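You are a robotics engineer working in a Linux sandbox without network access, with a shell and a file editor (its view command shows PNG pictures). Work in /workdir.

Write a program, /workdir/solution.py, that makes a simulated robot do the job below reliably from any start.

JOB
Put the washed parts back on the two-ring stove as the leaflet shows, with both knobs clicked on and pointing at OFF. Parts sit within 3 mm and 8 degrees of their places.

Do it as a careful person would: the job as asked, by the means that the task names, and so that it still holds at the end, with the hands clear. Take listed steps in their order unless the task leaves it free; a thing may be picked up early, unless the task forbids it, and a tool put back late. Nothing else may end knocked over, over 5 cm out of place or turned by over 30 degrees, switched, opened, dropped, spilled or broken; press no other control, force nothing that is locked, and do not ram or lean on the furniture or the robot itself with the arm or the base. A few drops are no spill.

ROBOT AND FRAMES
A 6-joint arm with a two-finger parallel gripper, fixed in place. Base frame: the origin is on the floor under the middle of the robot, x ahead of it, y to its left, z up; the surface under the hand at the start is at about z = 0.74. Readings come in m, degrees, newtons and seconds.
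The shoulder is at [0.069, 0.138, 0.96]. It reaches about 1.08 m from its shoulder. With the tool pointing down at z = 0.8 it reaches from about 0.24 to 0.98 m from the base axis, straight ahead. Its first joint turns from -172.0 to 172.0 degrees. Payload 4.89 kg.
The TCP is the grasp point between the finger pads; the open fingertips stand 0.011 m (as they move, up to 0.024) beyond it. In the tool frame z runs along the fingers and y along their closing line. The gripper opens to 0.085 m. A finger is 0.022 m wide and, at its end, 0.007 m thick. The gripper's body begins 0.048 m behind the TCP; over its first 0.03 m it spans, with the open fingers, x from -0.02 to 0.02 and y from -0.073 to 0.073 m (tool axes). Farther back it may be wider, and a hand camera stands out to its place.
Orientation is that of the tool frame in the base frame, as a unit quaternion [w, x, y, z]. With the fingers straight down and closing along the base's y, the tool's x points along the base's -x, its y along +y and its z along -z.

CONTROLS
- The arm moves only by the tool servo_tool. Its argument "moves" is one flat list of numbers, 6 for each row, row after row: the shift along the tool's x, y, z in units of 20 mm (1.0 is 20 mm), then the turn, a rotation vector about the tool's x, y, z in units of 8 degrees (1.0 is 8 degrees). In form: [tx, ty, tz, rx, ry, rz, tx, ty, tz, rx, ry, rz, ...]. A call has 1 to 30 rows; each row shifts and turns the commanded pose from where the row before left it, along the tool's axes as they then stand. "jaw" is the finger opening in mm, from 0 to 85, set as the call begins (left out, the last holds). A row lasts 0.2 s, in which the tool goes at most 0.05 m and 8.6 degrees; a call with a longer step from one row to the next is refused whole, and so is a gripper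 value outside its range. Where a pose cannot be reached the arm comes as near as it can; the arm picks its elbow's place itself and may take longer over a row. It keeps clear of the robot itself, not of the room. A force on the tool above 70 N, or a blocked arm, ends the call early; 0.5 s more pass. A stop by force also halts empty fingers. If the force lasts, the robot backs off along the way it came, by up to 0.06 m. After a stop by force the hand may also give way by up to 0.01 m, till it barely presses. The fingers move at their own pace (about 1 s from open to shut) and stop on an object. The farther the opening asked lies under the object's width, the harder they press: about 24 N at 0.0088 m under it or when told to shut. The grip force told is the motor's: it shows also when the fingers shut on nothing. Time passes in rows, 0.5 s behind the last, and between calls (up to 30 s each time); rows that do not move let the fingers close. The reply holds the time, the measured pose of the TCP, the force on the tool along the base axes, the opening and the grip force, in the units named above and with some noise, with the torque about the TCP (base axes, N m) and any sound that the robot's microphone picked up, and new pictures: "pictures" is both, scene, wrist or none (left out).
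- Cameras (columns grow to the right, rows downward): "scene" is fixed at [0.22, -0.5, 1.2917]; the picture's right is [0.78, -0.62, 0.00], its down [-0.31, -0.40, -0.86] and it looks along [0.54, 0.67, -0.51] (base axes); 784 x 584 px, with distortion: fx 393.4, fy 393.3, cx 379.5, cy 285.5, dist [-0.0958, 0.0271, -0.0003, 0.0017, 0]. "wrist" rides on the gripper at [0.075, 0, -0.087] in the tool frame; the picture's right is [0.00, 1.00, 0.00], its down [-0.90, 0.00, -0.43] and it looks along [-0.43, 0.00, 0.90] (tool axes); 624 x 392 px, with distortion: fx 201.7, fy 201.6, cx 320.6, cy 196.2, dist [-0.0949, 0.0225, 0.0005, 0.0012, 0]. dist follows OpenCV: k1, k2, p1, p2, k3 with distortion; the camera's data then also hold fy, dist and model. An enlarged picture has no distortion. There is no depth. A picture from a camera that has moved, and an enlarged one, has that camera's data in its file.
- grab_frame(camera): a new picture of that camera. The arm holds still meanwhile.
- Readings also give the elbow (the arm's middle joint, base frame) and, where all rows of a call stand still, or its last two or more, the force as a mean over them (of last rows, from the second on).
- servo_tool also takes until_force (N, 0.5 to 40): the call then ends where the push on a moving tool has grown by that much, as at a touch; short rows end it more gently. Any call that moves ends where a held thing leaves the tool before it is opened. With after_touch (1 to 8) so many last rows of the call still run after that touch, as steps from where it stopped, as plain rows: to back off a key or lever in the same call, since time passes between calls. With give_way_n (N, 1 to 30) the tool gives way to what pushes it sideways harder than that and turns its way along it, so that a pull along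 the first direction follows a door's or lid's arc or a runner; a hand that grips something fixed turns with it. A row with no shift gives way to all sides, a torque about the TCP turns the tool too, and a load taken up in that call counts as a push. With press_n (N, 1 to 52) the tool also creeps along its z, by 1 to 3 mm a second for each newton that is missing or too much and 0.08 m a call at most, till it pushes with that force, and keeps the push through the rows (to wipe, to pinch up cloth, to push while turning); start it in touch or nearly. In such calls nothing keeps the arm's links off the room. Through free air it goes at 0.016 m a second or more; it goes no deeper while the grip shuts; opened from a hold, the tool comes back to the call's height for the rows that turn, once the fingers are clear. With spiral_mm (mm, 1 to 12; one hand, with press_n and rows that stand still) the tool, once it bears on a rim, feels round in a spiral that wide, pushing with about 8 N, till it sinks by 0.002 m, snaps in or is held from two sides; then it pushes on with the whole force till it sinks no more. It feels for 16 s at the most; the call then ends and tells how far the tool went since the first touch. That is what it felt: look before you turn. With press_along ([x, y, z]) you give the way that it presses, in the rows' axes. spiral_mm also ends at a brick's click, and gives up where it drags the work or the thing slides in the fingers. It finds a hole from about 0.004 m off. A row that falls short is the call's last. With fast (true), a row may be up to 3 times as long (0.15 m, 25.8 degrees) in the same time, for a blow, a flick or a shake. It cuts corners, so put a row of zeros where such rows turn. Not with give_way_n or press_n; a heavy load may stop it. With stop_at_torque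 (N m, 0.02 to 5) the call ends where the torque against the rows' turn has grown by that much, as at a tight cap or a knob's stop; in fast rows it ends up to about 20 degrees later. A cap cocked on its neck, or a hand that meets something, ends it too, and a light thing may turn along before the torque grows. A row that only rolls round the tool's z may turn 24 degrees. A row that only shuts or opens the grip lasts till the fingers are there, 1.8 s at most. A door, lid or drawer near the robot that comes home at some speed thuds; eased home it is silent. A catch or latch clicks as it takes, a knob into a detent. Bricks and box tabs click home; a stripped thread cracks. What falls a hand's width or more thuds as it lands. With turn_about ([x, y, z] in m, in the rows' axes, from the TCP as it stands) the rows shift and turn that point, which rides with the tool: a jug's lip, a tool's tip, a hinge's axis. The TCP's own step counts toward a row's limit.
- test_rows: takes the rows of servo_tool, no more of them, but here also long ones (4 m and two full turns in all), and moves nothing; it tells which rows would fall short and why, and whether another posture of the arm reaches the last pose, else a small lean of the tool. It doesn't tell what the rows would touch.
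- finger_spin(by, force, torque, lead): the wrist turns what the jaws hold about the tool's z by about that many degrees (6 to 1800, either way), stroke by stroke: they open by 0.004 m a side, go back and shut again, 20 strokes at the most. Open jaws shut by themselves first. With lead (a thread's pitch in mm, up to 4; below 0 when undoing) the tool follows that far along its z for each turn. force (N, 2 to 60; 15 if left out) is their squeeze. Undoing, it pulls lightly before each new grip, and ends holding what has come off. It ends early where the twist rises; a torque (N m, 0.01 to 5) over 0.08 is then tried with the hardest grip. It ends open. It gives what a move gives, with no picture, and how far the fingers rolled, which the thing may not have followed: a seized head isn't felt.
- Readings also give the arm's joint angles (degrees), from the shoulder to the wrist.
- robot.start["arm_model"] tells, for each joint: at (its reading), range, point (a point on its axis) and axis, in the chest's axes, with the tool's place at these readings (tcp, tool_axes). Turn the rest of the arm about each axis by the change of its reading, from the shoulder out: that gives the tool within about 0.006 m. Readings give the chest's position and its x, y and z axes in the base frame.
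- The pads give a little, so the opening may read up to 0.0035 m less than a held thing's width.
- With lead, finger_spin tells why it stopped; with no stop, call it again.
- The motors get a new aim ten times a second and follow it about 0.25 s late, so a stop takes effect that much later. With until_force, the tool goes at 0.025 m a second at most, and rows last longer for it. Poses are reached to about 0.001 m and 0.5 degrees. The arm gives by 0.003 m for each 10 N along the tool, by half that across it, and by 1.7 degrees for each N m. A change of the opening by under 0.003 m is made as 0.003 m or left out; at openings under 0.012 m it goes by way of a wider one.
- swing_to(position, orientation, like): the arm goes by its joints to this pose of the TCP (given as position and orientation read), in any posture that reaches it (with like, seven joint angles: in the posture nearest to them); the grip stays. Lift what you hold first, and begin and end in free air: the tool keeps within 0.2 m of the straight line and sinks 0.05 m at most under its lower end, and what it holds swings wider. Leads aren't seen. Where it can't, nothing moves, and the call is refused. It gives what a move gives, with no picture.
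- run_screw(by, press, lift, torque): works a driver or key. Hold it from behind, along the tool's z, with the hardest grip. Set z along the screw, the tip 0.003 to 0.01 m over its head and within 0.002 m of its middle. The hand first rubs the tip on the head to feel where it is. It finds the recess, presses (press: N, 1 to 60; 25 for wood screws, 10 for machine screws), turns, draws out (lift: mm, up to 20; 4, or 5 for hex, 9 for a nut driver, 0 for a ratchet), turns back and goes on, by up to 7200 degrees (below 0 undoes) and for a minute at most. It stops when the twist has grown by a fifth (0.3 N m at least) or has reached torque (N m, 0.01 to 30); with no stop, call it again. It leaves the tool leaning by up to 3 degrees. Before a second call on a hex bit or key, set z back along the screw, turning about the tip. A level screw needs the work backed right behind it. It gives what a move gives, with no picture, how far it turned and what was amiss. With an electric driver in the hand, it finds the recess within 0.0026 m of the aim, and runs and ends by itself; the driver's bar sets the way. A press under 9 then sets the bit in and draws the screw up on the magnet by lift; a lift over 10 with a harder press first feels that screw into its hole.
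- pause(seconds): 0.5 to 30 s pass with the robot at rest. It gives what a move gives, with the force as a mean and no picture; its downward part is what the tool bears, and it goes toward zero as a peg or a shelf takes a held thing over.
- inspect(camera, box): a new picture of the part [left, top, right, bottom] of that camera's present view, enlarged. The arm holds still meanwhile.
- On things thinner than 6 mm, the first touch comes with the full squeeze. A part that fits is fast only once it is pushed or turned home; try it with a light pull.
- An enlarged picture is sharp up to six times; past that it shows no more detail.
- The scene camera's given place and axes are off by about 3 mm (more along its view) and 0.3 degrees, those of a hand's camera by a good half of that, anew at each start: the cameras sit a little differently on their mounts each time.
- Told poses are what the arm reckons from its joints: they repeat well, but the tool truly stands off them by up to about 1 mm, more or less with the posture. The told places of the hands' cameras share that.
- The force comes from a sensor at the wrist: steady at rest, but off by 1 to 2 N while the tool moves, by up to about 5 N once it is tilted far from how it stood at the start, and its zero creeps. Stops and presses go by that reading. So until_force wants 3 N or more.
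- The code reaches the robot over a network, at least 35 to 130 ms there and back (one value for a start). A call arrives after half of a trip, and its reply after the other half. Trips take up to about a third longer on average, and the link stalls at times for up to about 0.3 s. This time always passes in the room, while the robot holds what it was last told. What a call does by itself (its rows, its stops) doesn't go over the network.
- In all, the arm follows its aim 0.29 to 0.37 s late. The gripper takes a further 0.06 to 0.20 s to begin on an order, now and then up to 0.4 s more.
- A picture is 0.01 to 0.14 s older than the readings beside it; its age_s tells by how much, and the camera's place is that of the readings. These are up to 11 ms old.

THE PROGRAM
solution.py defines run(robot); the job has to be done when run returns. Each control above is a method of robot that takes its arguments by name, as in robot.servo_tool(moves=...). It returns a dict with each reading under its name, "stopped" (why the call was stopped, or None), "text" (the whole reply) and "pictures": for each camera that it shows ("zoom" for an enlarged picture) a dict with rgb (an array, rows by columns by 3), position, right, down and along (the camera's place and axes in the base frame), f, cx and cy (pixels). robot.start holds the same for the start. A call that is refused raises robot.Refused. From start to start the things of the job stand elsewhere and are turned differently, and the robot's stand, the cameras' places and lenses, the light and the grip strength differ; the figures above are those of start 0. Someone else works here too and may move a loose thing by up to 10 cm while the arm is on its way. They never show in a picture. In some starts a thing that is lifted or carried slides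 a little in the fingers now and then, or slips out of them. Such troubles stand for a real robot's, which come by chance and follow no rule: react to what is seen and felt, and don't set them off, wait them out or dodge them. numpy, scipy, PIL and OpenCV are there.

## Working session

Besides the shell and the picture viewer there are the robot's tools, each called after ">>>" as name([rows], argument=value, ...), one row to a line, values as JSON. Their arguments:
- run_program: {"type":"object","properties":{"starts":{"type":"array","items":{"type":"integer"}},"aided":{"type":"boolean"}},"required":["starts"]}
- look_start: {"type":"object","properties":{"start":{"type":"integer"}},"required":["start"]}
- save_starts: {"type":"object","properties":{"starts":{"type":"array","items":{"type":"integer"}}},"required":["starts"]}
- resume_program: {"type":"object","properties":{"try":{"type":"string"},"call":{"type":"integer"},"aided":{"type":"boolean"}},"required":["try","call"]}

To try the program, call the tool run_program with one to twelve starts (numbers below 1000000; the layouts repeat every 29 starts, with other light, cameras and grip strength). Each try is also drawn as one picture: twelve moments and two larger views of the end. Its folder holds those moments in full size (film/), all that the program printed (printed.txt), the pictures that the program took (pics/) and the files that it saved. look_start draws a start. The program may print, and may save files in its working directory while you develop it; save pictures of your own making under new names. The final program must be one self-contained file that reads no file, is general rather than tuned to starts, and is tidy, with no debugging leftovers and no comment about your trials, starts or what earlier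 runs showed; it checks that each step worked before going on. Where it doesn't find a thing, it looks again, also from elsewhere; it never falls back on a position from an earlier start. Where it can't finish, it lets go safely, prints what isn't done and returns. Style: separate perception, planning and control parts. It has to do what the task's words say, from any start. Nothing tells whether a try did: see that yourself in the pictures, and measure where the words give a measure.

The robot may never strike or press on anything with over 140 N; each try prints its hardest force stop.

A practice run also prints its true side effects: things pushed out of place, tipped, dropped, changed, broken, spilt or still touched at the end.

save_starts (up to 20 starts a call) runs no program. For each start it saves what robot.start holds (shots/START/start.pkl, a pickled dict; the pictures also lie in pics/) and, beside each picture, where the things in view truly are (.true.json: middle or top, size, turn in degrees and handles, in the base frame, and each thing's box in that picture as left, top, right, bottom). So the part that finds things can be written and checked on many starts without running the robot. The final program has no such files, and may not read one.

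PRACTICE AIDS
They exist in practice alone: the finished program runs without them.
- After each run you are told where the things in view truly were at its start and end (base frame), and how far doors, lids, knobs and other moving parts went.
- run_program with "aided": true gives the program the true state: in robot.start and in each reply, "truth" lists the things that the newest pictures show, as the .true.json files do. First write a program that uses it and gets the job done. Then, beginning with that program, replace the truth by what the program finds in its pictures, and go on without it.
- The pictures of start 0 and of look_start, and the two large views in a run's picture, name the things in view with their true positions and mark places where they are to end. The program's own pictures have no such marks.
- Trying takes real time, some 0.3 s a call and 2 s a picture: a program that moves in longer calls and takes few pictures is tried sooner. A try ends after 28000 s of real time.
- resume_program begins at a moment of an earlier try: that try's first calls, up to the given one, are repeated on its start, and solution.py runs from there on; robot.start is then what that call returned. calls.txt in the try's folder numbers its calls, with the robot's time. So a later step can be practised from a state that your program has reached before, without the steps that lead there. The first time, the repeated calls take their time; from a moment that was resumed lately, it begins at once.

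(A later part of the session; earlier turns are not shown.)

```bash
cd /workdir; wc -l dev/p[0-9]_*.py; cat dev/p7_job.py
```

```text
   99 dev/p0_base.py
  289 dev/p1_shapes.py
  274 dev/p2_vision.py
  400 dev/p3_scene.py
   85 dev/p4_kin.py
  268 dev/p5_plan.py
  117 dev/p6_arm.py
  371 dev/p7_job.py
 1903 total


class GiveUp(Exception):
    """The job can't be finished."""


@dataclass
class Load:
    """The part in the hand."""
    kind: Kind
    hold: Hold
    held: Pose                  # its pose in the tool frame
    stove_sought: bool = False


class Job:
    """Finds the stove and its parts, and seats them one by one."""
    TRIES_PER_SEAT = 10
    WELL_SEATED = (2.8, 5.0)    # mm, degrees
    STOVE_LOOKOUTS = ((0.72, 0.15), (0.7, -0.2), (0.6, 0.4), (0.45, 0.1), (0.9, 0.0))
    SURVEY_TILES = ((0.03, 0.37), (-0.15, 0.37), (-0.16, 0.0), (-0.15, -0.37), (0.03, -0.37))

    def __init__(self, robot):
        self.arm, self.kinematics = Arm(robot), Kinematics(robot.start)
        self.eye, self.home = Eye(robot, self.arm), self.arm.pose
        self.scene = self.planner = self.load = None
        self.clicked_on = set()

    def do(self):
        self.find_stove()
        self.survey()
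        tries, trouble = collections.Counter(), None
        while True:
            seat = next((seat for seat in SEATS if not self.scene.filled(seat)), None)
            tries[seat] += 1
            if tries[seat] > self.TRIES_PER_SEAT:
                raise GiveUp("too many tries")
            try:
                if trouble is not None:
                    self.look_around(trouble)
                    trouble = None
                if self.load:
                    self.put_aside()
                if seat:
                    self.fill(seat)
                elif self.check_stove():
                    return
            except Setback as setback:
                print(f"{seat.name if seat else 'last look'}: {setback}")
                trouble = self.take_stock()

    def withdraw(self):
        """Puts down what the hand has, and takes the hand clear."""
        for _ in range(3):
            try:
                if self.load:
                    self.put_aside()
                return self.travel(self.home)
            except (Setback, GiveUp):
                self.take_stock()

    def undone(self):
        return [seat.name for seat in SEATS if not (self.scene and self.scene.filled(seat))]

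    # Looking

    def find_stove(self):
        """Finds the stove, at first or after it has been moved, and the error of the camera's mount with it."""
        shape = self.scene.built() if self.scene else STOVE
        for x, y in ([self.scene.stove.p[:2]] if self.scene else []) + list(self.STOVE_LOOKOUTS):
            self.go_to_lookout(np.array([x, y, TABLE_HEIGHT + 0.06]), 0.45)
            stove = find_stove(shape, self.past_load(self.eye.whole_view()))
            if stove:
                break
        else:
            raise GiveUp("the stove wasn't found")
        views = [self.look_at(stove.p, 0.33, 0.27, heading(stove.R[:, 0]) + yaw, slant)
                 for yaw, slant in ((-70, 35), (70, 35), (0, 42))]
        top = self.scene.stove.p[2] if self.scene else self.feel_top(stove)
        stove, self.eye.correction = align_with_camera(shape, stove.raised(top - stove.p[2]), views)
        if self.scene:
            self.scene.move_stove(stove)
        else:
            self.scene = Scene(stove)
            self.planner = Planner(self.scene, self.kinematics)

    def feel_top(self, stove):
        """The height of the stove's top, from a light touch between the spindles; pictures tell it poorly."""
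        tips = fingers_shape(self.arm.opening).skin
        touch = Pose(rot_z(heading(stove.R[:, 0])) @ TOOL_DOWN, stove.apply([-0.065, 0, tips[:, 2].max()]))
        self.travel(touch.raised(0.1))
        self.arm.follow([straight(self.arm.aim, touch.raised(0.03))])
        felt = not self.arm.feel_towards(touch.raised(-0.015), 3.5, 0.003)
        top = self.arm.pose.apply(tips)[:, 2].min()
        self.arm.follow([straight(self.arm.aim, touch.raised(0.12))])
        return top if felt and abs(top - stove.p[2]) < 0.016 else stove.p[2]

    def survey(self):
        self.scene.discover([self.look_at(self.scene.stove.apply([x, y, -0.045]), 0.42, 0.3)
                             for x, y in self.SURVEY_TILES])
        for kind in self.scene.missing():
            self.search(kind)

    def go_to_lookout(self, point, distance, yaw=0.0, slant=20.0):
        pose = lookout(self.kinematics, self.eye.mount, point, distance, yaw, slant)
        self.travel(self.planner.lifted_clear(pose, self.arm.opening) if self.planner else pose)

    def look_at(self, point, distance, field, yaw=0.0, slant=20.0):
        self.go_to_lookout(point, distance, yaw, slant)
        return self.past_load(self.eye.view_of(point, field))

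    def close_look(self, tool, point, field):
        """A near view of a point: from behind a pose of the tool there, or from above if that is too low down."""
        pose = backed_off(tool)
        if angle_between((pose @ self.eye.mount).p - point, UP) > 50:
            return self.look_at(point, 0.24, field)
        self.travel(self.planner.lifted_clear(pose, self.arm.opening))
        return self.eye.view_of(point, field)

    def past_load(self, view):
        return view.behind([(self.load.kind.shape, self.arm.pose @ self.load.held)]) if self.load else view

    def take_in(self, view):
        """Brings the scene up to date with a view."""
        self.scene.review(view)
        for thorough in (False, True):
            if self.scene.missing() and not self.load:
                self.scene.discover([view], thorough)

    def look_around(self, point, yaw=0.0):
        self.take_in(self.look_at(np.r_[point[:2], self.scene.board.p[2] + 0.02], 0.36, 0.3, yaw, 12))

    def search(self, kind):
        """Looks where a part was last seen and then over the whole table, from changing sides."""
        last = self.scene.last_seen.get(kind, self.scene.stove.p)
        table = [self.scene.stove.apply([x, y, 0]) for x in (-0.16, 0.0, 0.14) for y in (-0.45, -0.22, 0, 0.22, 0.45)]
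        table.sort(key=lambda point: np.linalg.norm(point - last))
        for point, yaw in zip([last] + table[:4] + [last] + table[4:] + table[:4], itertools.cycle((0, 50, -50))):
            if kind in self.scene.missing() and kind in self.scene.suspects:
                self.look_into(self.scene.suspects.pop(kind))
            if kind not in self.scene.missing():
                return
            self.look_around(point, yaw)

    def look_into(self, part):
        """Keeps a doubtful part in the scene if a near view from another side bears it out."""
        sides = (-45, 45)
        if part.views:
            before = part.middle - part.views[0].camera.p
            sides = sorted(sides, key=lambda yaw: -abs(wrap(yaw - heading(before))))
        self.scene.parts.append(part)
        self.take_in(self.look_at(part.middle, 0.27, 0.14 + 1.5 * part.kind.shape.radius, sides[0], 20))
        if part.doubtful and part in self.scene.parts:
            self.scene.forget(part)

    def check_stove(self):
        """Whether all parts that lie open to view still sit right. One that doesn't counts as loose again."""
        for side in ("left", "right"):
            stack = [part for part in self.scene.seated() if part.seat.side == side]
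            view = self.look_at(self.scene.stove.apply([-0.01, stack[0].seat.pose.p[1], 0.03]), 0.27, 0.24, slant=25)
            for part in stack:
                if part.kind in (KNOB, SUPPORT, LARGE_COVER, TRIVET):
                    self.scene.forget(part)
                    self.judge(part.seat, part.pose, view)
        return not self.undone()

    def judge(self, seat, expected, view):
        """Counts the seat as filled if the view shows its part sitting right."""
        seen = self.scene.seen_on_seat(seat, expected, view)
        self.scene.last_seen[seat.kind] = expected.p
        if seen and np.all(np.less(seen[1], self.WELL_SEATED)):
            self.scene.parts.append(Part(seat.kind, expected, [], seat))
        elif seen:
            self.scene.parts.append(seen[0])
        return self.scene.filled(seat)

    # Moving parts

    def fill(self, seat):
        part, target = self.part_for(seat), self.scene.stove @ seat.pose
        if misfit(part.kind, part.pose, target)[0] < 6 and (part.kind is not KNOB or seat in self.clicked_on):
            view = self.look_at(part.middle, 0.24, 0.1 + part.kind.shape.radius, 60, 30)
            self.scene.forget(part)
            if self.judge(seat, target, view):
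                return
            part = self.part_for(seat)
        self.take(part, seat)
        if not self.put_on(seat):
            self.put_aside()

    def part_for(self, seat):
        """The nearest loose part of the seat's kind."""
        if seat.kind in self.scene.missing():
            self.search(seat.kind)
        if not self.scene.loose(seat.kind):
            raise GiveUp(f"the {seat.name} wasn't found")
        target = self.scene.stove @ seat.pose
        return min(self.scene.loose(seat.kind), key=lambda part: np.linalg.norm(part.middle - target.p))

    def take(self, part, seat=None):
        """Picks up a part, once a close look has shown that it lies where it was thought to."""
        pick = self.planner.pick(part, seat, self.arm.pose)
        for _ in range(3):
            if not pick:
                self.make_room(part, seat)
            before, views = part.pose, part.views
            if abs(self.arm.opening - pick.hold.opening) > 2:
                self.arm.set_opening(pick.hold.opening)
            self.take_in(self.close_look(pick.tool, part.middle, 0.11 + 1.5 * part.kind.shape.radius))
            if part in self.scene.parts and part.views is views:
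                self.take_in(self.look_at(part.middle, 0.24, 0.11 + 1.5 * part.kind.shape.radius, 0, 10))
            if part not in self.scene.parts:
                raise Setback("the part is no longer where it was")
            pick = self.planner.pick(part, seat, self.arm.pose)
            if pick and len(part.views) > 1 and misfit(part.kind, part.pose, before)[0] < 6:
                return self.grasp(part, pick)
        raise Setback("the part's place is unsure")

    def make_room(self, part, seat):
        """Where the hand can't get at a part, it moves what hinders it away, or else takes a fresh look."""
        other = seat and len(part.views) > 1 and self.planner.hindrance(part, seat, self.arm.pose)
        if other:
            self.take(other)
            self.put_aside()
        else:
            self.scene.forget(part)
            self.look_into(replace(part, doubtful=True))
        raise Setback("the hand had no way to the part")

    def grasp(self, part, pick):
        if abs(self.arm.opening - pick.hold.opening) > 2:
            self.arm.set_opening(pick.hold.opening)
        above = pick.tool.shifted(0.035 * pick.way_out)
        self.travel(above)
        if not self.arm.feel_towards(pick.tool, 5, 0.005) and np.linalg.norm(self.arm.pose.p - pick.tool.p) > 2.5 * MM:
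            self.arm.follow([straight(self.arm.aim, above)])
            raise Setback("the fingers met something on the way down")
        self.arm.set_opening(0)
        held = pick.hold.tool.inverse().shifted(self.arm.pose.local(pick.tool.p) * [1, 0, 1])
        if not self.arm.holds(pick.hold.grip) or not self.arm.feel_towards(pick.tool.raised(0.015), 20, 0.005):
            part.doubtful = True
            self.arm.set_opening(pick.hold.opening)
            self.arm.follow([straight(self.arm.aim, above)])
            raise Setback("the part didn't come up in the fingers")
        self.scene.forget(part)
        self.load = Load(part.kind, pick.hold, held)

    def put_on(self, seat):
        """Seats the part in the hand. False if it doesn't go there the way it is held."""
        load, shape, lowerings = self.load, self.load.kind.shape, 0
        for _ in range(6):
            placing = self.planner.placing(load.hold, load.held, seat, self.arm.pose)
            if not placing or lowerings == 2:
                break
            target, load.hold = placing
            self.travel((target @ load.held.inverse()).raised(load.kind.fit_depth + 0.018))
            goal = self.aim_at(target)
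            lowerings += goal is not None
            if goal and self.lower_into(goal, seat):
                self.let_go()
                view = self.close_look(goal, target.apply(shape.middle), 0.08 + 1.6 * shape.radius)
                if not self.judge(seat, target, view):
                    raise Setback("the part doesn't sit right")
                print(f"{seat.name}: seated")
                return True
        return False

    def see_load(self):
        """Measures how the part lies in the hand; gives the view."""
        load, shape = self.load, self.load.kind.shape
        view = self.eye.view_of((self.arm.pose @ load.held).p - 0.01 * UP, 0.08 + 1.8 * shape.radius)
        if not self.arm.holds(load.hold.grip):
            raise Setback("the part has left the fingers")
        load.held = fit_held(load.kind, load.held, self.arm.pose, view) or load.held
        return view

    def aim_at(self, target):
        """The tool's pose that puts the held part on the target, as seen from here; None if that is far off."""
        view, tool = self.see_load(), self.arm.pose
        stove = self.scene.stove_in(self.past_load(view))
        if not stove and not self.load.stove_sought:
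            self.load.stove_sought = True
            self.find_stove()
            return None
        goal = (stove or self.scene.stove) @ self.scene.stove.inverse() @ target @ self.load.held.inverse()
        return goal if tool.turn_to(goal) < 5 and np.linalg.norm((goal.p - tool.p)[:2]) < 0.008 else None

    def lower_into(self, goal, seat):
        """Lowers the part till it is home, and tells whether it is."""
        kind, hover = seat.kind, self.arm.pose
        self.arm.follow([straight(hover, goal.raised(kind.fit_depth + 0.005))])
        if self.arm.feel_towards(goal.raised(-0.006), 4, 0.002):
            self.arm.follow([straight(self.arm.aim, hover)])
            return False
        if not self.arm.holds(self.load.hold.grip):
            raise Setback("the part has left the fingers")
        lowest, play = self.arm.pose, (3.0 if kind is KNOB else 1.8) * MM
        self.arm.clicked = False
        for spiral in (None, 3):
            if lowest.p[2] - goal.p[2] > play:
                lowest = self.arm.press_down(9, spiral)
        if lowest.p[2] - goal.p[2] <= play and (kind is not KNOB or self.click_on(seat)):
            off_centre = (goal.p - self.arm.aim.p) * [1, 1, 0]
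            if kind is not KNOB and np.linalg.norm(off_centre) > 1.3 * MM:
                self.arm.feel_towards(self.arm.aim.shifted(0.7 * off_centre), 3.5, 0.0004)
            return True
        self.arm.follow([straight(self.arm.aim, self.arm.aim.raised(hover.p[2] - self.arm.aim.p[2]))])
        return False

    def click_on(self, seat):
        """Pushes the knob home. Where no click is heard, a light pull shows whether it is fast."""
        for force in (22, 32):
            if not self.arm.clicked:
                self.arm.press_down(force)
        if self.arm.clicked or not self.arm.feel_towards(self.arm.aim.raised(0.004), 3.5, 0.0007):
            self.clicked_on.add(seat)
        return seat in self.clicked_on

    def put_aside(self):
        """Puts the part in the hand on a free spot, as upright as can be."""
        load = self.load
        for look in (True, False):
            pose = self.planner.setting_down(load.kind, load.hold, load.held)
            if not pose:
                raise GiveUp(f"there is no room to put the {load.kind.name} down")
            goal = pose @ load.held.inverse()
            self.travel(goal.raised(0.02))
            if look:
                self.see_load()
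        self.arm.feel_towards(goal.raised(-0.012), 3.5, 0.002)
        if self.arm.pose.p[2] - goal.p[2] > 0.008:
            self.arm.follow([straight(self.arm.aim, goal.raised(0.03))])
            raise Setback("something lies where the part was to be put down")
        self.let_go()
        self.look_into(Part(load.kind, pose, [], doubtful=True))

    def let_go(self):
        load, tool = self.load, self.arm.aim
        self.arm.set_opening(load.hold.opening)
        self.load = None
        left = Part(load.kind, tool @ load.held, [])
        self.scene.parts.append(left)
        try:
            self.travel(self.planner.lifted_clear(backed_off(tool), load.hold.opening))
        finally:
            self.scene.forget(left)

    def take_stock(self):
        """After a setback: notes a part that has left the fingers, and gives the place to look at."""
        where = self.arm.pose.p
        self.arm.rest()
        if self.load and not self.arm.holds(self.load.hold.grip):
            self.scene.last_seen[self.load.kind], self.load = where, None
        return where

    def travel(self, goal):
        if self.planner:
            load = self.load and (self.load.kind.shape, self.load.held)
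            self.arm.follow(self.planner.route(self.arm.aim, goal, self.arm.opening, load))
        else:
            self.arm.follow([self.kinematics.path(self.arm.aim, goal)])


def run(robot):
    job = Job(robot)
    try:
        job.do()
    except (GiveUp, Setback, robot.Refused) as reason:
        print(f"Stopping: {reason}.")
    job.withdraw()
    print(f"Not done: {', '.join(job.undone())}." if job.undone() else "All parts are back on the stove.")
```

```bash
cd /workdir; cat dev/p0_base.py dev/p1_shapes.py
```

```text
import collections
import copy
import functools
import itertools
from dataclasses import dataclass, replace

import cv2
import numpy as np
from scipy import ndimage
from scipy.spatial.transform import Rotation

MM = 0.001
UP = np.array([0.0, 0.0, 1.0])
TOOL_DOWN = np.diag([-1.0, 1.0, -1.0])


def unit(v):
    v = np.asarray(v, float)
    return v / np.maximum(np.linalg.norm(v, axis=-1, keepdims=True), 1e-12)


def rot(vector):
    """Rotation matrix of a rotation vector in radians."""
    return cv2.Rodrigues(np.asarray(vector, float).reshape(3))[0]


def rot_x(degrees):
    return rot([np.radians(degrees), 0, 0])


def rot_y(degrees):
    return rot([0, np.radians(degrees), 0])


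def rot_z(degrees):
    return rot([0, 0, np.radians(degrees)])


def rotation_vector(R):
    return Rotation.from_matrix(R).as_rotvec()


def rot_between(a, b):
    """The smallest rotation that takes direction a to direction b."""
    axis = np.cross(a, b)
    return rot(unit(axis) * np.arctan2(np.linalg.norm(axis), np.dot(a, b)))


def angle_between(a, b):
    return float(np.degrees(np.arccos(np.clip(np.dot(unit(a), unit(b)), -1, 1))))


def heading(v):
    return float(np.degrees(np.arctan2(v[1], v[0])))


def wrap(degrees, period=360.0):
    return (degrees + period / 2) % period - period / 2


@dataclass
class Pose:
    """A frame: its axes (columns of R) and its origin p."""
    R: np.ndarray
    p: np.ndarray

    def __matmul__(self, other):
        return Pose(self.R @ other.R, self.R @ other.p + self.p)

    def inverse(self):
        return Pose(self.R.T, -self.R.T @ self.p)

    def apply(self, points):
        return np.asarray(points, float) @ self.R.T + self.p

    def local(self, points):
        return (np.asarray(points, float) - self.p) @ self.R

    def shifted(self, shift):
        return Pose(self.R, self.p + shift)

    def raised(self, height):
        return self.shifted(UP * height)

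    def turn_to(self, other):
        return float(np.degrees(np.linalg.norm(rotation_vector(self.R.T @ other.R))))

    @property
    def axis(self):
        return self.R[:, 2]

    @property
    def tilt(self):
        return angle_between(self.axis, UP)


def at(x, y, z, yaw=0.0):
    return Pose(rot_z(yaw), np.array([x, y, z], float))


class Turned:
    """A solid of revolution about an upright axis, from its (radius, height) outline in mm."""
    CELL = 0.25

    def __init__(self, outline, centre=(0.0, 0.0)):
        self.outline = np.array(outline, float)
        self.centre = np.array([*centre, 0.0]) * MM
        self.floor = self.outline[:, 1].min() - 1
        cells = np.round((self.outline - [0, self.floor]) / self.CELL).astype(np.int32)
        solid = np.zeros((cells[:, 1].max() + 4, cells[:, 0].max() + 4), np.uint8)
        cv2.fillPoly(solid, [cells], 1)
        self.core = cv2.erode(solid, np.ones((3, 3), np.uint8)).astype(bool)
        span = 2 * self.outline[:, 0].max() + np.ptp(self.outline[:, 1])
        self.steps = np.geomspace(0.7, 0.8 * span, 22) * MM

    def hides(self, points, rays):
        q = ((points - self.centre)[:, None] + rays[:, None] * self.steps[:, None]) / (MM * self.CELL)
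        col = np.minimum(np.hypot(q[..., 0], q[..., 1]) + 0.5, self.core.shape[1] - 1).astype(int)
        row = np.clip(q[..., 2] - self.floor / self.CELL + 0.5, 0, self.core.shape[0] - 1).astype(int)
        return self.core[row, col].any(axis=1)

    def surface(self, spacing):
        """Points all over the solid's skin."""
        rings = []
        for a, b in zip(self.outline, np.roll(self.outline, -1, axis=0)):
            for r, z in np.linspace(a, b, int(np.linalg.norm(b - a) / spacing) + 1, endpoint=False):
                rings.append(circle(r, z, count=int(2 * np.pi * r / spacing) + 1)[0])
        return np.vstack(rings) + self.centre


class Block:
    """A box given by its spans in mm, turned about z."""

    def __init__(self, xs, ys, zs, yaw=0.0):
        self.low, self.high = np.array([xs, ys, zs], float).T * MM
        self.R = rot_z(yaw)

    def hides(self, points, rays):
        start, way = points @ self.R, rays @ self.R
        way = np.where(np.abs(way) < 1e-9, 1e-9, way)
        a, b = (self.low + 0.15 * MM - start) / way, (self.high - 0.15 * MM - start) / way
        enter, leave = np.minimum(a, b).max(axis=1), np.maximum(a, b).min(axis=1)
        return leave > np.maximum(enter, 0)

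    def surface(self, spacing):
        axes = [np.linspace(a, b, int((b - a) / MM / spacing) + 2) for a, b in zip(self.low, self.high)]
        grid = np.stack(np.meshgrid(*axes), axis=-1).reshape(-1, 3)
        return grid[((grid == self.low) | (grid == self.high)).any(axis=1)] @ self.R.T


def circle(radius, z, centre=(0.0, 0.0), count=None):
    """An edge as (points, tangents, length per point); sizes are in mm."""
    count = count or int(np.clip(2 * np.pi * radius / 2.5, 20, 90))
    a = np.arange(count) * 2 * np.pi / count
    points = np.column_stack([centre[0] + radius * np.cos(a), centre[1] + radius * np.sin(a), np.full(count, z)])
    tangents = np.column_stack([-np.sin(a), np.cos(a), np.zeros(count)])
    return points * MM, tangents, np.full(count, 2 * np.pi * radius / count * MM)


def segment(a, b, yaw=0.0, spacing=2.5):
    a, b = np.array(a, float) @ rot_z(yaw).T, np.array(b, float) @ rot_z(yaw).T
    length = np.linalg.norm(b - a)
    count = max(2, int(length / spacing))
    points = a + np.outer((np.arange(count) + 0.5) / count, b - a)
    return points * MM, np.tile(unit(b - a), (count, 1)), np.full(count, length / count * MM)


def rectangle(xs, ys, z, yaw=0.0, spacing=2.5):
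    corners = [(xs[0], ys[0], z), (xs[1], ys[0], z), (xs[1], ys[1], z), (xs[0], ys[1], z)]
    return [segment(a, b, yaw, spacing) for a, b in zip(corners, corners[1:] + corners[:1])]


class Shape:
    """The solids of a thing and the edges that it shows in a picture."""

    def __init__(self, solids, edges=(), spacing=3.0):
        self.solids = solids
        if edges:
            self.points, self.tangents, self.lengths = (np.concatenate(column) for column in zip(*edges))
        self.skin = np.vstack([solid.surface(spacing) for solid in solids])
        self.radius = np.hypot(*self.skin[:, :2].T).max()
        self.middle = UP * (self.skin[:, 2].max() + self.skin[:, 2].min()) / 2
        self.bound = np.linalg.norm(self.skin - self.middle, axis=1).max() + MM

    def hides(self, points, eye):
        """Which of these points the shape hides from the eye, all in its own frame."""
        rays, off = unit(eye - points), self.middle - points
        nearest = off - rays * np.maximum((off * rays).sum(axis=1), 0)[:, None]
        hidden = np.linalg.norm(nearest, axis=1) < self.bound
        if hidden.any():
            hidden[hidden] = np.any([solid.hides(points[hidden], rays[hidden]) for solid in self.solids], axis=0)
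        return hidden


class Assembly:
    """Posed shapes that are looked for as one."""

    def __init__(self, members):
        self.members, self.middle = members, np.zeros(3)
        self.points = np.vstack([pose.apply(shape.points) for shape, pose in members])
        self.tangents = np.vstack([shape.tangents @ pose.R.T for shape, pose in members])
        self.lengths = np.concatenate([shape.lengths for shape, _ in members])

    def hides(self, points, eye):
        return np.any([shape.hides(pose.local(points), pose.local(eye)) for shape, pose in self.members], axis=0)


def turned_shape(outline, corners):
    return Shape([Turned(outline)], [circle(r, z) for r, z in corners])


def burner_shape(radius):
    collar, bore = radius - 7.9, radius - 12
    outline = [(0, 0), (11, 0), (12, 1), (12, 11), (17, 11), (radius, 16), (radius, 26), (collar, 26),
               (collar, 32), (bore, 32), (bore, 26), (0, 26)]
    return turned_shape(outline, outline[1:2] + outline[3:11] + [(9, 26.3)])


def flame_ring_shape(radius):
    bore = radius - 7.25
    outline = [(bore + 1.1, 0), (radius, 0), (radius, 13), (bore + 1.1, 13), (bore, 11.6), (bore, 1.4)]
    return turned_shape(outline, outline)


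def cover_shape(radius):
    spigot = radius - 8.9
    outline = [(0, 0), (spigot - 1, 0), (spigot, 1), (spigot, 6), (radius, 6), (radius, 11.5), (radius - 1.4, 13), (0, 13)]
    return turned_shape(outline, outline[1:2] + outline[3:7])


def trivet_shape():
    outline = [(14, 0), (18.2, 0), (19.3, 1), (19.3, 6), (30, 6), (30, 14), (14, 14)]
    return turned_shape(outline, outline[:2] + outline[3:])


def drip_pan_shape():
    outline = [(18.6, 0), (46, 0), (58, 12), (43, 3), (21, 3), (21, 11), (17.6, 11), (17.6, 1)]
    return turned_shape(outline, outline[:7])


def knob_shape():
    """The white mark, and so the pointer, lies along +x."""
    solids = [Turned([(0, 0), (17, 0), (17, 7), (0, 7)]), Block((-16, 16), (-6, 6), (7, 21)),
              Block((-15, 15), (-5, 5), (21, 23))]
    edges = [circle(17, 7), circle(17, 0), circle(3.8, 0)] + rectangle((3.2, 15), (-1.6, 1.6), 23, spacing=1.5)
    edges += rectangle((-15.5, 15.5), (-5.5, 5.5), 22.4) + rectangle((-16, 16), (-6, 6), 7)
    edges += [segment((x, y, 7), (x, y, 21)) for x in (-16, 16) for y in (-6, 6)]
    edges += [segment((x, -6, 13.4), (x, 6, 13.4)) for x in (-16, 16)]
    return Shape(solids, edges)


def pan_support_shape():
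    """The four arms lie along x and y."""
    outline = [(66, 0), (74, 0), (74, 5.8), (66, 5.8)]
    solids, edges = [Turned(outline)], [circle(r, z) for r, z in outline]
    for yaw in (0, 90, 180, 270):
        solids += [Block((20.2, 73.5), (-2.9, 2.9), (50.8, 58.8), yaw), Block((67, 73.5), (-2.9, 2.9), (5, 51), yaw)]
        for y in (-2.9, 2.9):
            corners = [(67, y, 6), (67, y, 50.8), (20.2, y, 50.8), (20.2, y, 58.8), (73.5, y, 58.8), (73.5, y, 6)]
            edges += [segment(a, b, yaw, 5) for a, b in zip(corners, corners[1:])]
        edges += [segment((x, -2.9, 58.8), (x, 2.9, 58.8), yaw) for x in (20.2, 73.5)]
    return Shape(solids, edges)


# The stove's frame has its origin in the middle of the top, x towards the back and y to the left.
WELL_X, SPINDLE_X, RING_Y = 28.0, -80.0, 88.0
BOARD_UNDER_STOVE = at(-0.045, 0, -0.055)
BOARD_THICKNESS = 0.012
TABLE_HEIGHT = 0.74
PART_SPAN = (-0.28, 0.24)       # along x, from the edge of the table to the leaflet with its drawings of the parts
# Where the hand keeps out, as x span, y span and height in m.
LEAFLET_ZONE = ((0.2, 0.5), (-0.3, 0.3), 0.22)
COUNTER_ZONE = ((-0.45, 0.5), (0.61, 0.75), 0.3)


def stove_shape():
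    solids = [Block((-110, 110), (-180, 180), (-47, -3.5)), Block((-106, 106), (-176, 176), (-4, 0))]
    edges = rectangle((-110, 110), (-180, 180), -3.5, spacing=8)
    rim = [(59.7, 0), (59.7, 6), (63.2, 6), (65.1, 3), (65.1, 0)]
    socket = [(12.7, 0), (12.7, 10.8), (13.9, 12), (17, 12), (17, 0)]
    spindle = [(0, 0), (9, 0), (9, 2.2), (3, 2.2), (3, 13), (2, 14.2), (0, 14.2)]
    for y in (RING_Y, -RING_Y):
        solids += [Turned(rim, (WELL_X, y)), Turned(socket, (WELL_X, y)), Turned(spindle, (SPINDLE_X, y))]
        edges += [circle(r, z, (WELL_X, y)) for r, z in rim[:2] + rim[4:] + socket[:1] + socket[2:]]
        edges += [circle(r, z, (SPINDLE_X, y)) for r, z in (spindle[2], spindle[5])]
    return Shape(solids, edges)


def board_shape():
    """The board that the stove stands on, with its two burner holders; the origin is on its top."""
    holder = [(13, 0), (13, 8), (17, 8), (17, 0)]
    solids, edges = [Block((-170, 170), (-440, 440), (-12, 0))], rectangle((-170, 170), (-440, 440), -1, spacing=8)
    for y in (400, -400):
        solids.append(Turned(holder, (-30, y)))
        edges += [circle(r, z, (-30, y)) for r, z in holder]
    return Shape(solids, edges)


def finger_reach(opening):
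    """How far the fingertips stand beyond the TCP at this opening; both in mm."""
    return np.sqrt(57.15 ** 2 - (opening / 2 - 5.5) ** 2) - 32.5


@functools.lru_cache(maxsize=None)
def fingers_shape(opening):
    """Pads, links and palm in the tool frame, at an opening in whole mm."""
    tip, half = finger_reach(opening), opening / 2
    solids = [Block((-20, 20), (-30, 30), (-78, -48))]
    for side in (1, -1):
        for width, inner, outer, top, end in ((11, half, half + 7.5, tip - 38, tip),
                                              (11, half + 7, half + 15, tip - 40, tip - 6),
                                              (14, half, half + 24, tip - 45, tip - 32),
                                              (20, min(half + 4, 28), half + 36, -50, tip - 40),
                                              (20, 28, 60 + opening / 6, -78, -46)):
            solids.append(Block((-width, width), sorted((side * inner, side * outer)), (top, end)))
    return Shape(solids, spacing=4.0)


STOVE, BOARD = stove_shape(), board_shape()
HAND_BODY = Shape([Turned([(0, -200), (42, -200), (42, -90), (0, -90)]), Block((35, 94), (-20, 20), (-130, -78)),
                   Block((-58, -35), (-12, 12), (-130, -76))], spacing=8.0)


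@dataclass(frozen=True)
class Grip:
    """Where the pads can take a part: its width there and the heights between which they touch it, in mm."""
    width: float
    low: float
    high: float
    off_centre: float = 0.0     # along the part's x
    round: bool = True          # if not, the fingers have to close along the part's y


@dataclass(eq=False)
class Kind:
    name: str
    shape: Shape
    grips: tuple
    fit_depth: float            # how far it sinks into or over its seat, in m
    finish: str
    usual_tilts: tuple = (0,)   # how it tends to lie on a table, or across the edge of the board
    fallen: tuple = ()          # other ways in which it comes to rest, as (tilt, turn about its axis)
    period: float = 0.0         # it looks the same after this turn about its axis; 0 if it is round
    count: int = 1
    spigot: bool = False        # a disc that differs from itself turned over only by a spigot


KNOB = Kind("knob", knob_shape(), (Grip(12, 9, 21, round=False), Grip(34, 0, 7)), 0.012, "black",
            fallen=((93, 0), (93, 180), (126, 90), (126, 270), (180, 0)), period=360, count=2)
PAN = Kind("drip pan", drip_pan_shape(), (Grip(42, 3, 11),), 0.012, "steel", count=2)
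LARGE_BURNER = Kind("large burner", burner_shape(28), (Grip(56, 16, 26),), 0.011, "steel", (0, 20, 43, 180))
SMALL_BURNER = Kind("small burner", burner_shape(22), (Grip(44, 16, 26),), 0.011, "steel", (0, 25, 56, 180))
LARGE_RING = Kind("large flame ring", flame_ring_shape(28), (Grip(56, 0, 13),), 0.006, "brass", (0, 16, 32))
SMALL_RING = Kind("small flame ring", flame_ring_shape(22), (Grip(44, 0, 13),), 0.006, "brass", (0, 18, 36))
LARGE_COVER = Kind("large cover", cover_shape(29), (Grip(58, 6, 11.5),), 0.006, "black", (0, 18), spigot=True)
SMALL_COVER = Kind("small cover", cover_shape(23), (Grip(46, 6, 11.5),), 0.006, "black", (0, 22), spigot=True)
SUPPORT = Kind("pan support", pan_support_shape(), (Grip(6, 51, 59, 33, False), Grip(6, 16, 40, 70, False)), 0.006,
               "black", period=90, count=2)
TRIVET = Kind("trivet", trivet_shape(), (Grip(60, 6, 14),), 0.006, "steel", (0, 18), spigot=True)
KINDS = (KNOB, PAN, LARGE_BURNER, SMALL_BURNER, LARGE_RING, SMALL_RING, LARGE_COVER, SMALL_COVER, SUPPORT, TRIVET)


@dataclass(eq=False)
class Seat:
    kind: Kind
    side: str
    pose: Pose                  # in the stove's frame

    @property
    def name(self):
        return f"{self.side} {self.kind.name}"

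    def bears(self, other):
        """Whether the other seat lies over this one."""
        return np.allclose(self.pose.p[:2], other.pose.p[:2]) and SEATS.index(other) > SEATS.index(self)


def leaflet_steps():
    """The seats in the leaflet's order. The knobs point back, at OFF; the supports' arms run diagonally."""
    steps = (((KNOB, KNOB), SPINDLE_X, 2.3, 0), ((PAN, PAN), WELL_X, 0, 0),
             ((LARGE_BURNER, SMALL_BURNER), WELL_X, 1, 0), ((LARGE_RING, SMALL_RING), WELL_X, 27, 0),
             ((LARGE_COVER, SMALL_COVER), WELL_X, 34, 0), ((SUPPORT, SUPPORT), WELL_X, 0, 45),
             ((None, TRIVET), WELL_X, 53, 0))
    return [Seat(kind, side, at(x * MM, y * MM, z * MM, yaw)) for kinds, x, z, yaw in steps
            for kind, side, y in zip(kinds, ("left", "right"), (RING_Y, -RING_Y)) if kind]


SEATS = leaflet_steps()
```

```bash
cd /workdir; cat dev/p2_vision.py
```

```text
class View:
    """One picture with its camera, and the sharp edges found in it."""

    def __init__(self, picture, correction=None):
        self.rgb = np.asarray(picture["rgb"])
        self.size = np.array(self.rgb.shape[1::-1])
        self.told = camera_of(picture)
        self.camera = self.told if correction is None else self.told @ correction
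        self.focal = np.array([picture["f"], picture.get("fy", picture["f"])], float)
        self.centre = np.array([picture["cx"], picture["cy"]], float)
        self.distortion = np.array(picture["dist"] if picture.get("dist") is not None else np.zeros(5), float)
        self.in_the_way, self.blanked = [], None

    def edges(self):
        """Per pixel: the strength w (0 to 1) of a thin edge, and w times cos and sin of its doubled direction."""
        image = np.sqrt(self.rgb.astype(np.float32) + 50)

        def tensor(sigma):
            smooth = cv2.GaussianBlur(image, (0, 0), sigma)
            gx, gy = cv2.Sobel(smooth, cv2.CV_32F, 1, 0) / 8, cv2.Sobel(smooth, cv2.CV_32F, 0, 1) / 8
            return (gx * gx).sum(axis=2), (gx * gy).sum(axis=2), (gy * gy).sum(axis=2)

        xx, xy, yy = tensor(0.9)
        wide = tensor(2.5)
        slope = np.sqrt(xx + yy)
        sharp = np.maximum(slope - 0.9 * np.sqrt(wide[0] + wide[2]), 0)
        angle = 0.5 * np.arctan2(2 * xy, xx - yy)
        v, u = np.indices(slope.shape, np.float32)
        du, dv = np.cos(angle), np.sin(angle)
        ridge = slope >= np.maximum(cv2.remap(slope, u + du, v + dv, cv2.INTER_LINEAR),
                                    cv2.remap(slope, u - du, v - dv, cv2.INTER_LINEAR))
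        grain = cv2.medianBlur(np.clip(sharp * 2000, 0, 255).astype(np.uint8), 21) / np.float32(2000)
        limit = np.clip(6 * grain, 0.045, 0.15)
        w = ridge * sharp ** 3 / (sharp ** 3 + limit ** 3)
        return np.dstack([w, w * np.cos(2 * angle), w * np.sin(2 * angle)]).astype(np.float32)

    def project(self, points):
        q = self.camera.local(points)
        uv = q[..., :2] / np.maximum(q[..., 2:], 1e-3)
        if self.distortion.any():
            k1, k2, p1, p2 = self.distortion[:4]
            u, v = uv[..., 0], uv[..., 1]
            r2 = u * u + v * v
            uv = uv * (1 + k1 * r2 + k2 * r2 * r2)[..., None] + np.stack(
                [2 * p1 * u * v + p2 * (r2 + 2 * u * u), p1 * (r2 + 2 * v * v) + 2 * p2 * u * v], axis=-1)
        return uv * self.focal + self.centre

    def on_level(self, pixels, z):
        """Where the rays of these pixels meet the level z."""
        uv = ((np.asarray(pixels, float) - self.centre) / self.focal).reshape(-1, 1, 2)
        uv = cv2.undistortPoints(uv, np.eye(3), self.distortion)[:, 0]
        rays = np.column_stack([uv, np.ones(len(uv))]) @ self.camera.R.T
        return self.camera.p + rays * ((z - self.camera.p[2]) / np.minimum(rays[:, 2:], -0.1))

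    def frames(self, points, margin=2):
        uv = self.project(np.atleast_2d(points))
        return ((uv >= margin) & (uv < self.size - margin)).all(axis=1)

    def shows(self, points):
        """Which points lie in the picture with nothing known in front of them."""
        seen = self.frames(points)
        for shape, pose in self.in_the_way:
            seen[seen] = ~shape.hides(pose.local(points[seen]), pose.local(self.camera.p))
        return seen

    def coverage(self, shape, pose):
        """The share of a thing that the view shows. Nothing counts that is seen from far off or from low down."""
        sight = self.camera.p - pose.p
        if angle_between(sight, UP) > 58 or np.linalg.norm(sight) > 0.65:
            return 0.0
        return float(self.shows(pose.apply(shape.points[::3])).mean())

    def pixel_size(self, point):
        return float(max(self.camera.local(point)[2], 0.03) / self.focal[0])

    def sample(self, layer, points):
        uv = np.clip(np.round(self.project(points)).astype(int), 0, self.size - 1)
        return layer[uv[:, 1], uv[:, 0]].astype(float)

    def across(self, points, tangents):
        """Each edge point's pixel, the edge's normal there, the way in space that this stands for, and px per m."""
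        uv = self.project(points)
        run = unit(self.project(points + tangents * MM) - uv)
        normal = np.column_stack([-run[:, 1], run[:, 0]])
        way = unit(np.cross(points - self.camera.p, tangents))
        scale = ((self.project(points + way * MM) - uv) * normal).sum(axis=1) / MM
        return uv, normal, way * np.sign(scale)[:, None], np.maximum(np.abs(scale), 1e-6)

    def profiles(self, uv, normal, offsets):
        """The strength of parallel edges at these offsets across each edge point."""
        spots = (uv[:, None] + normal[:, None] * offsets[:, None]).astype(np.float32)
        w, c, s = np.moveaxis(cv2.remap(self.edges, spots[..., 0], spots[..., 1], cv2.INTER_LINEAR), -1, 0)
        doubled = 2 * np.arctan2(normal[:, 1], normal[:, 0])[:, None]
        agreement = np.maximum(c * np.cos(doubled) + s * np.sin(doubled), 0) / (w + 1e-6)
        return w * agreement ** 6

    def behind(self, things):
        """This view, with these (shape, pose) things known to stand in it."""
        view = copy.copy(self)
        view.edges, view.in_the_way = self.edges, self.in_the_way + list(things)
        return view

    def unexplained(self, things):
        """This view without the edges that these (shape, pose) things account for."""
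        rest = np.ones(self.rgb.shape[:2], np.uint8)
        for shape, pose in things:
            seen = SeenEdges(shape, pose, self)
            half = seen.tangents * shape.lengths[seen.index, None] / 2
            strokes = np.stack([self.project(seen.points - half), self.project(seen.points + half)], axis=1)
            thickness = int(max(3, 2.5 * MM / self.pixel_size(pose.p)))
            cv2.polylines(rest, list(np.round(strokes).astype(np.int32)), False, 0, thickness)
        view = copy.copy(self)
        view.edges, view.blanked = self.edges * rest[..., None], rest == 0
        return view


def camera_of(picture):
    axes = np.column_stack([picture["right"], picture["down"], picture["along"]])
    return Pose(Rotation.from_matrix(axes).as_matrix(), np.array(picture["position"], float))


class SeenEdges:
    """The edge points of a posed shape that a view should show."""

    def __init__(self, shape, pose, view):
        self.shape, self.view = shape, view
        index = np.flatnonzero(view.frames(pose.apply(shape.points)))
        index = index[~shape.hides(shape.points[index], pose.local(view.camera.p))]
        self.index = index[view.shows(pose.apply(shape.points[index]))]
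        self.move_to(pose)
        self.lengths = self._lengths_in_picture()

    def move_to(self, pose):
        self.points = pose.apply(self.shape.points[self.index])
        self.tangents = self.shape.tangents[self.index] @ pose.R.T

    def _lengths_in_picture(self):
        """The length that each point stands for; edges that fall together in the picture share theirs."""
        if not len(self.index):
            return np.zeros(0)
        uv, normal, _, scale = self.view.across(self.points, self.tangents)
        lengths = self.shape.lengths[self.index] * np.linalg.norm(
            np.cross(unit(self.points - self.view.camera.p), self.tangents), axis=1)
        apart = np.abs((uv * normal).sum(axis=1)[:, None] - normal @ uv.T)
        run = normal[:, ::-1] * [1, -1]
        along = np.abs((uv * run).sum(axis=1)[:, None] - run @ uv.T)
        span = self.shape.lengths[self.index] * scale
        overlap = np.clip(1 - along / span, 0, 1) * (apart < np.maximum(0.8 * MM * scale, 2.0))
        return lengths / (overlap * (np.abs(normal @ normal.T) > 0.9)).sum(axis=1).clip(1)

    def pull(self, tolerance):
        """Which way and how far the picture's edges pull each point, and with what weight."""
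        uv, normal, way, scale = self.view.across(self.points, self.tangents)
        sigma = np.maximum(tolerance * scale, 1.0)[:, None]
        reach = int(np.ceil(2.5 * np.median(sigma)))
        offsets = np.arange(-reach, reach + 1.0)
        weights = self.view.profiles(uv, normal, offsets) * np.exp(-0.5 * (offsets / sigma) ** 2)
        total = weights.sum(axis=1)
        trust = total / (total + 0.3) * self.lengths / (6 * MM) * (scale / sigma[:, 0]) ** 2
        return way, (weights @ offsets) / (total + 1e-9) / scale, trust

    def expected(self):
        """How much edge the picture should show, in m. Little is asked where its edges have been blanked out."""
        blanked = 0.0 if self.view.blanked is None else self.view.sample(self.view.blanked, self.points)
        return float((self.lengths * (1 - 0.8 * blanked)).sum())

    def found(self):
        """How much of the edges' length the picture confirms, in m."""
        if not len(self.index):
            return 0.0
        uv, normal, _, scale = self.view.across(self.points, self.tangents)
        reach = max(1.2, 0.55 * MM * np.median(scale))
        support = self.view.profiles(uv, normal, np.linspace(-reach, reach, 2 * int(reach) + 5)).max(axis=1)
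        return float(self.lengths @ np.minimum(support / 0.6, 1))


def leeway(shift, turn, axes=np.eye(3)):
    """The stiffness of a belief that a pose is right within these shifts (mm) and turns (degrees) along the axes."""
    spread = np.r_[np.broadcast_to(shift, 3) * MM, np.radians(np.broadcast_to(turn, 3))]
    both = np.kron(np.eye(2), axes)
    return both @ np.diag(spread ** -2) @ both.T


def align(shape, pose, views, tolerances, stiffness, anchor=None):
    """Moves a pose till the shape's edges lie on those of the views; the stiffness holds it to the anchor."""
    anchor = anchor or pose
    for tolerance in tolerances:
        seen = [edges for edges in (SeenEdges(shape, pose, view) for view in views) if len(edges.index)]
        for _ in range(3):
            middle = pose.apply(shape.middle)
            gone = np.r_[middle - anchor.apply(shape.middle), rotation_vector(pose.R @ anchor.R.T)]
            H, g = stiffness.copy(), -stiffness @ gone
            for edges in seen:
                edges.move_to(pose)
                way, offset, trust = edges.pull(tolerance * MM)
                J = np.column_stack([way, np.cross(edges.points - middle, way)])
                H += J.T @ (J * trust[:, None])
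                g += J.T @ (trust * offset)
            step = 1.3 * np.linalg.solve(H, g)
            R = rot(step[3:]) @ pose.R
            pose = Pose(R, middle + step[:3] - R @ shape.middle)
    return pose


def align_with_camera(shape, stove, views):
    """Fits the stove's pose, at its known height, and the error of the camera's mount to views from all sides."""
    stove = start = at(*stove.p, heading(stove.R[:, 0]))
    correction = at(0, 0, 0)
    stiffness = np.zeros((12, 12))
    stiffness[:6, :6], stiffness[6:, 6:] = leeway((20, 20, 0.02), (0.03, 0.03, 10)), leeway((2, 2, 3), 0.25)
    for tolerance in (4, 3, 2, 1.5, 1, 0.7, 0.5):
        seen = [SeenEdges(shape, stove, view) for view in views]
        for _ in range(4):
            gone = np.r_[stove.p - start.p, rotation_vector(stove.R @ start.R.T),
                         correction.p, rotation_vector(correction.R)]
            H, g = stiffness.copy(), -stiffness @ gone
            for edges in filter(lambda edges: len(edges.index), seen):
                edges.move_to(stove)
                way, offset, trust = edges.pull(tolerance * MM)
                camera = edges.view.camera
                J = np.column_stack([way, np.cross(edges.points - stove.p, way), -way @ camera.R,
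                                     -np.cross(edges.points - camera.p, way) @ camera.R])
                H += J.T @ (J * trust[:, None])
                g += J.T @ (trust * offset)
            step = np.linalg.solve(H, g)
            stove = Pose(rot(step[3:6]) @ stove.R, stove.p + step[:3])
            correction = correction @ Pose(rot(step[9:]), step[6:9])
            for view in views:
                view.camera = view.told @ correction
    return stove, correction


def round_places(view, z, radii, blur, most):
    """Places on the level z around which the view's edges curve at these radii (mm), the best first."""
    cell, sectors = 2 * MM, 12
    rows, columns = np.nonzero(view.edges[..., 0] > 0.3)
    if len(rows) < 20:
        return []
    w, c, s = view.edges[rows, columns].T
    angle, pixels = 0.5 * np.arctan2(s, c), np.column_stack([columns, rows])
    points = view.on_level(pixels, z)[:, :2]
    run = view.on_level(pixels + np.column_stack([-np.sin(angle), np.cos(angle)]), z)[:, :2] - points
    normal, w = unit(run)[:, ::-1] * [1, -1], w * np.minimum(np.linalg.norm(run, axis=1), 4 * MM)
    corner = np.maximum(points.min(axis=0), view.camera.p[:2] - 0.7)
    extent = ((np.minimum(points.max(axis=0), view.camera.p[:2] + 0.7) - corner) / cell).astype(int).clip(1) + 1
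    votes = np.zeros((sectors, *extent), np.float32)
    for side, radius in itertools.product((1, -1), radii):
        i = np.round((points + side * radius * MM * normal - corner) / cell).astype(int)
        sector = (np.arctan2(*(side * normal).T) / (2 * np.pi) * sectors % sectors).astype(int) % sectors
        inside = ((i >= 0) & (i < extent)).all(axis=1)
        np.add.at(votes, (sector[inside], *i[inside].T), w[inside] / radius)
    score = sum(np.sqrt(np.maximum(cv2.GaussianBlur(layer, (0, 0), blur * MM / cell), 0)) for layer in votes)
    peaks = np.argwhere((score == ndimage.maximum_filter(score, 11)) & (score > 0.45 * score.max()))
    peaks = sorted(peaks, key=lambda i: -score[tuple(i)])[:most]
    return [np.r_[corner + i * cell, z] for i in peaks]


def find_stove(shape, view):
    """The pose of the stove, whose present shape is given, from the rims of its two wells; or None."""
    top = TABLE_HEIGHT + BOARD_THICKNESS - BOARD_UNDER_STOVE.p[2]
    best, best_share = None, 0.4
    for left, right in itertools.permutations(round_places(view, top + 3 * MM, (59, 61, 63, 65), 3, 10), 2):
        yaw = heading(left - right) - 90
        if abs(np.linalg.norm(left - right) - 2 * RING_Y * MM) < 0.02 and abs(wrap(yaw - heading(left + right))) < 90:
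            guess = at(*(left + right)[:2] / 2, top, yaw) @ at(-WELL_X * MM, 0, 0)
            pose = align(shape, guess, [view], (6, 4, 2.5, 1.5), leeway(15, (0.5, 0.5, 6)))
            seen = SeenEdges(shape, pose, view)
            share = seen.found() / max(seen.lengths.sum(), 1.0)
            if share > best_share:
                best, best_share = pose, share
    return best
```

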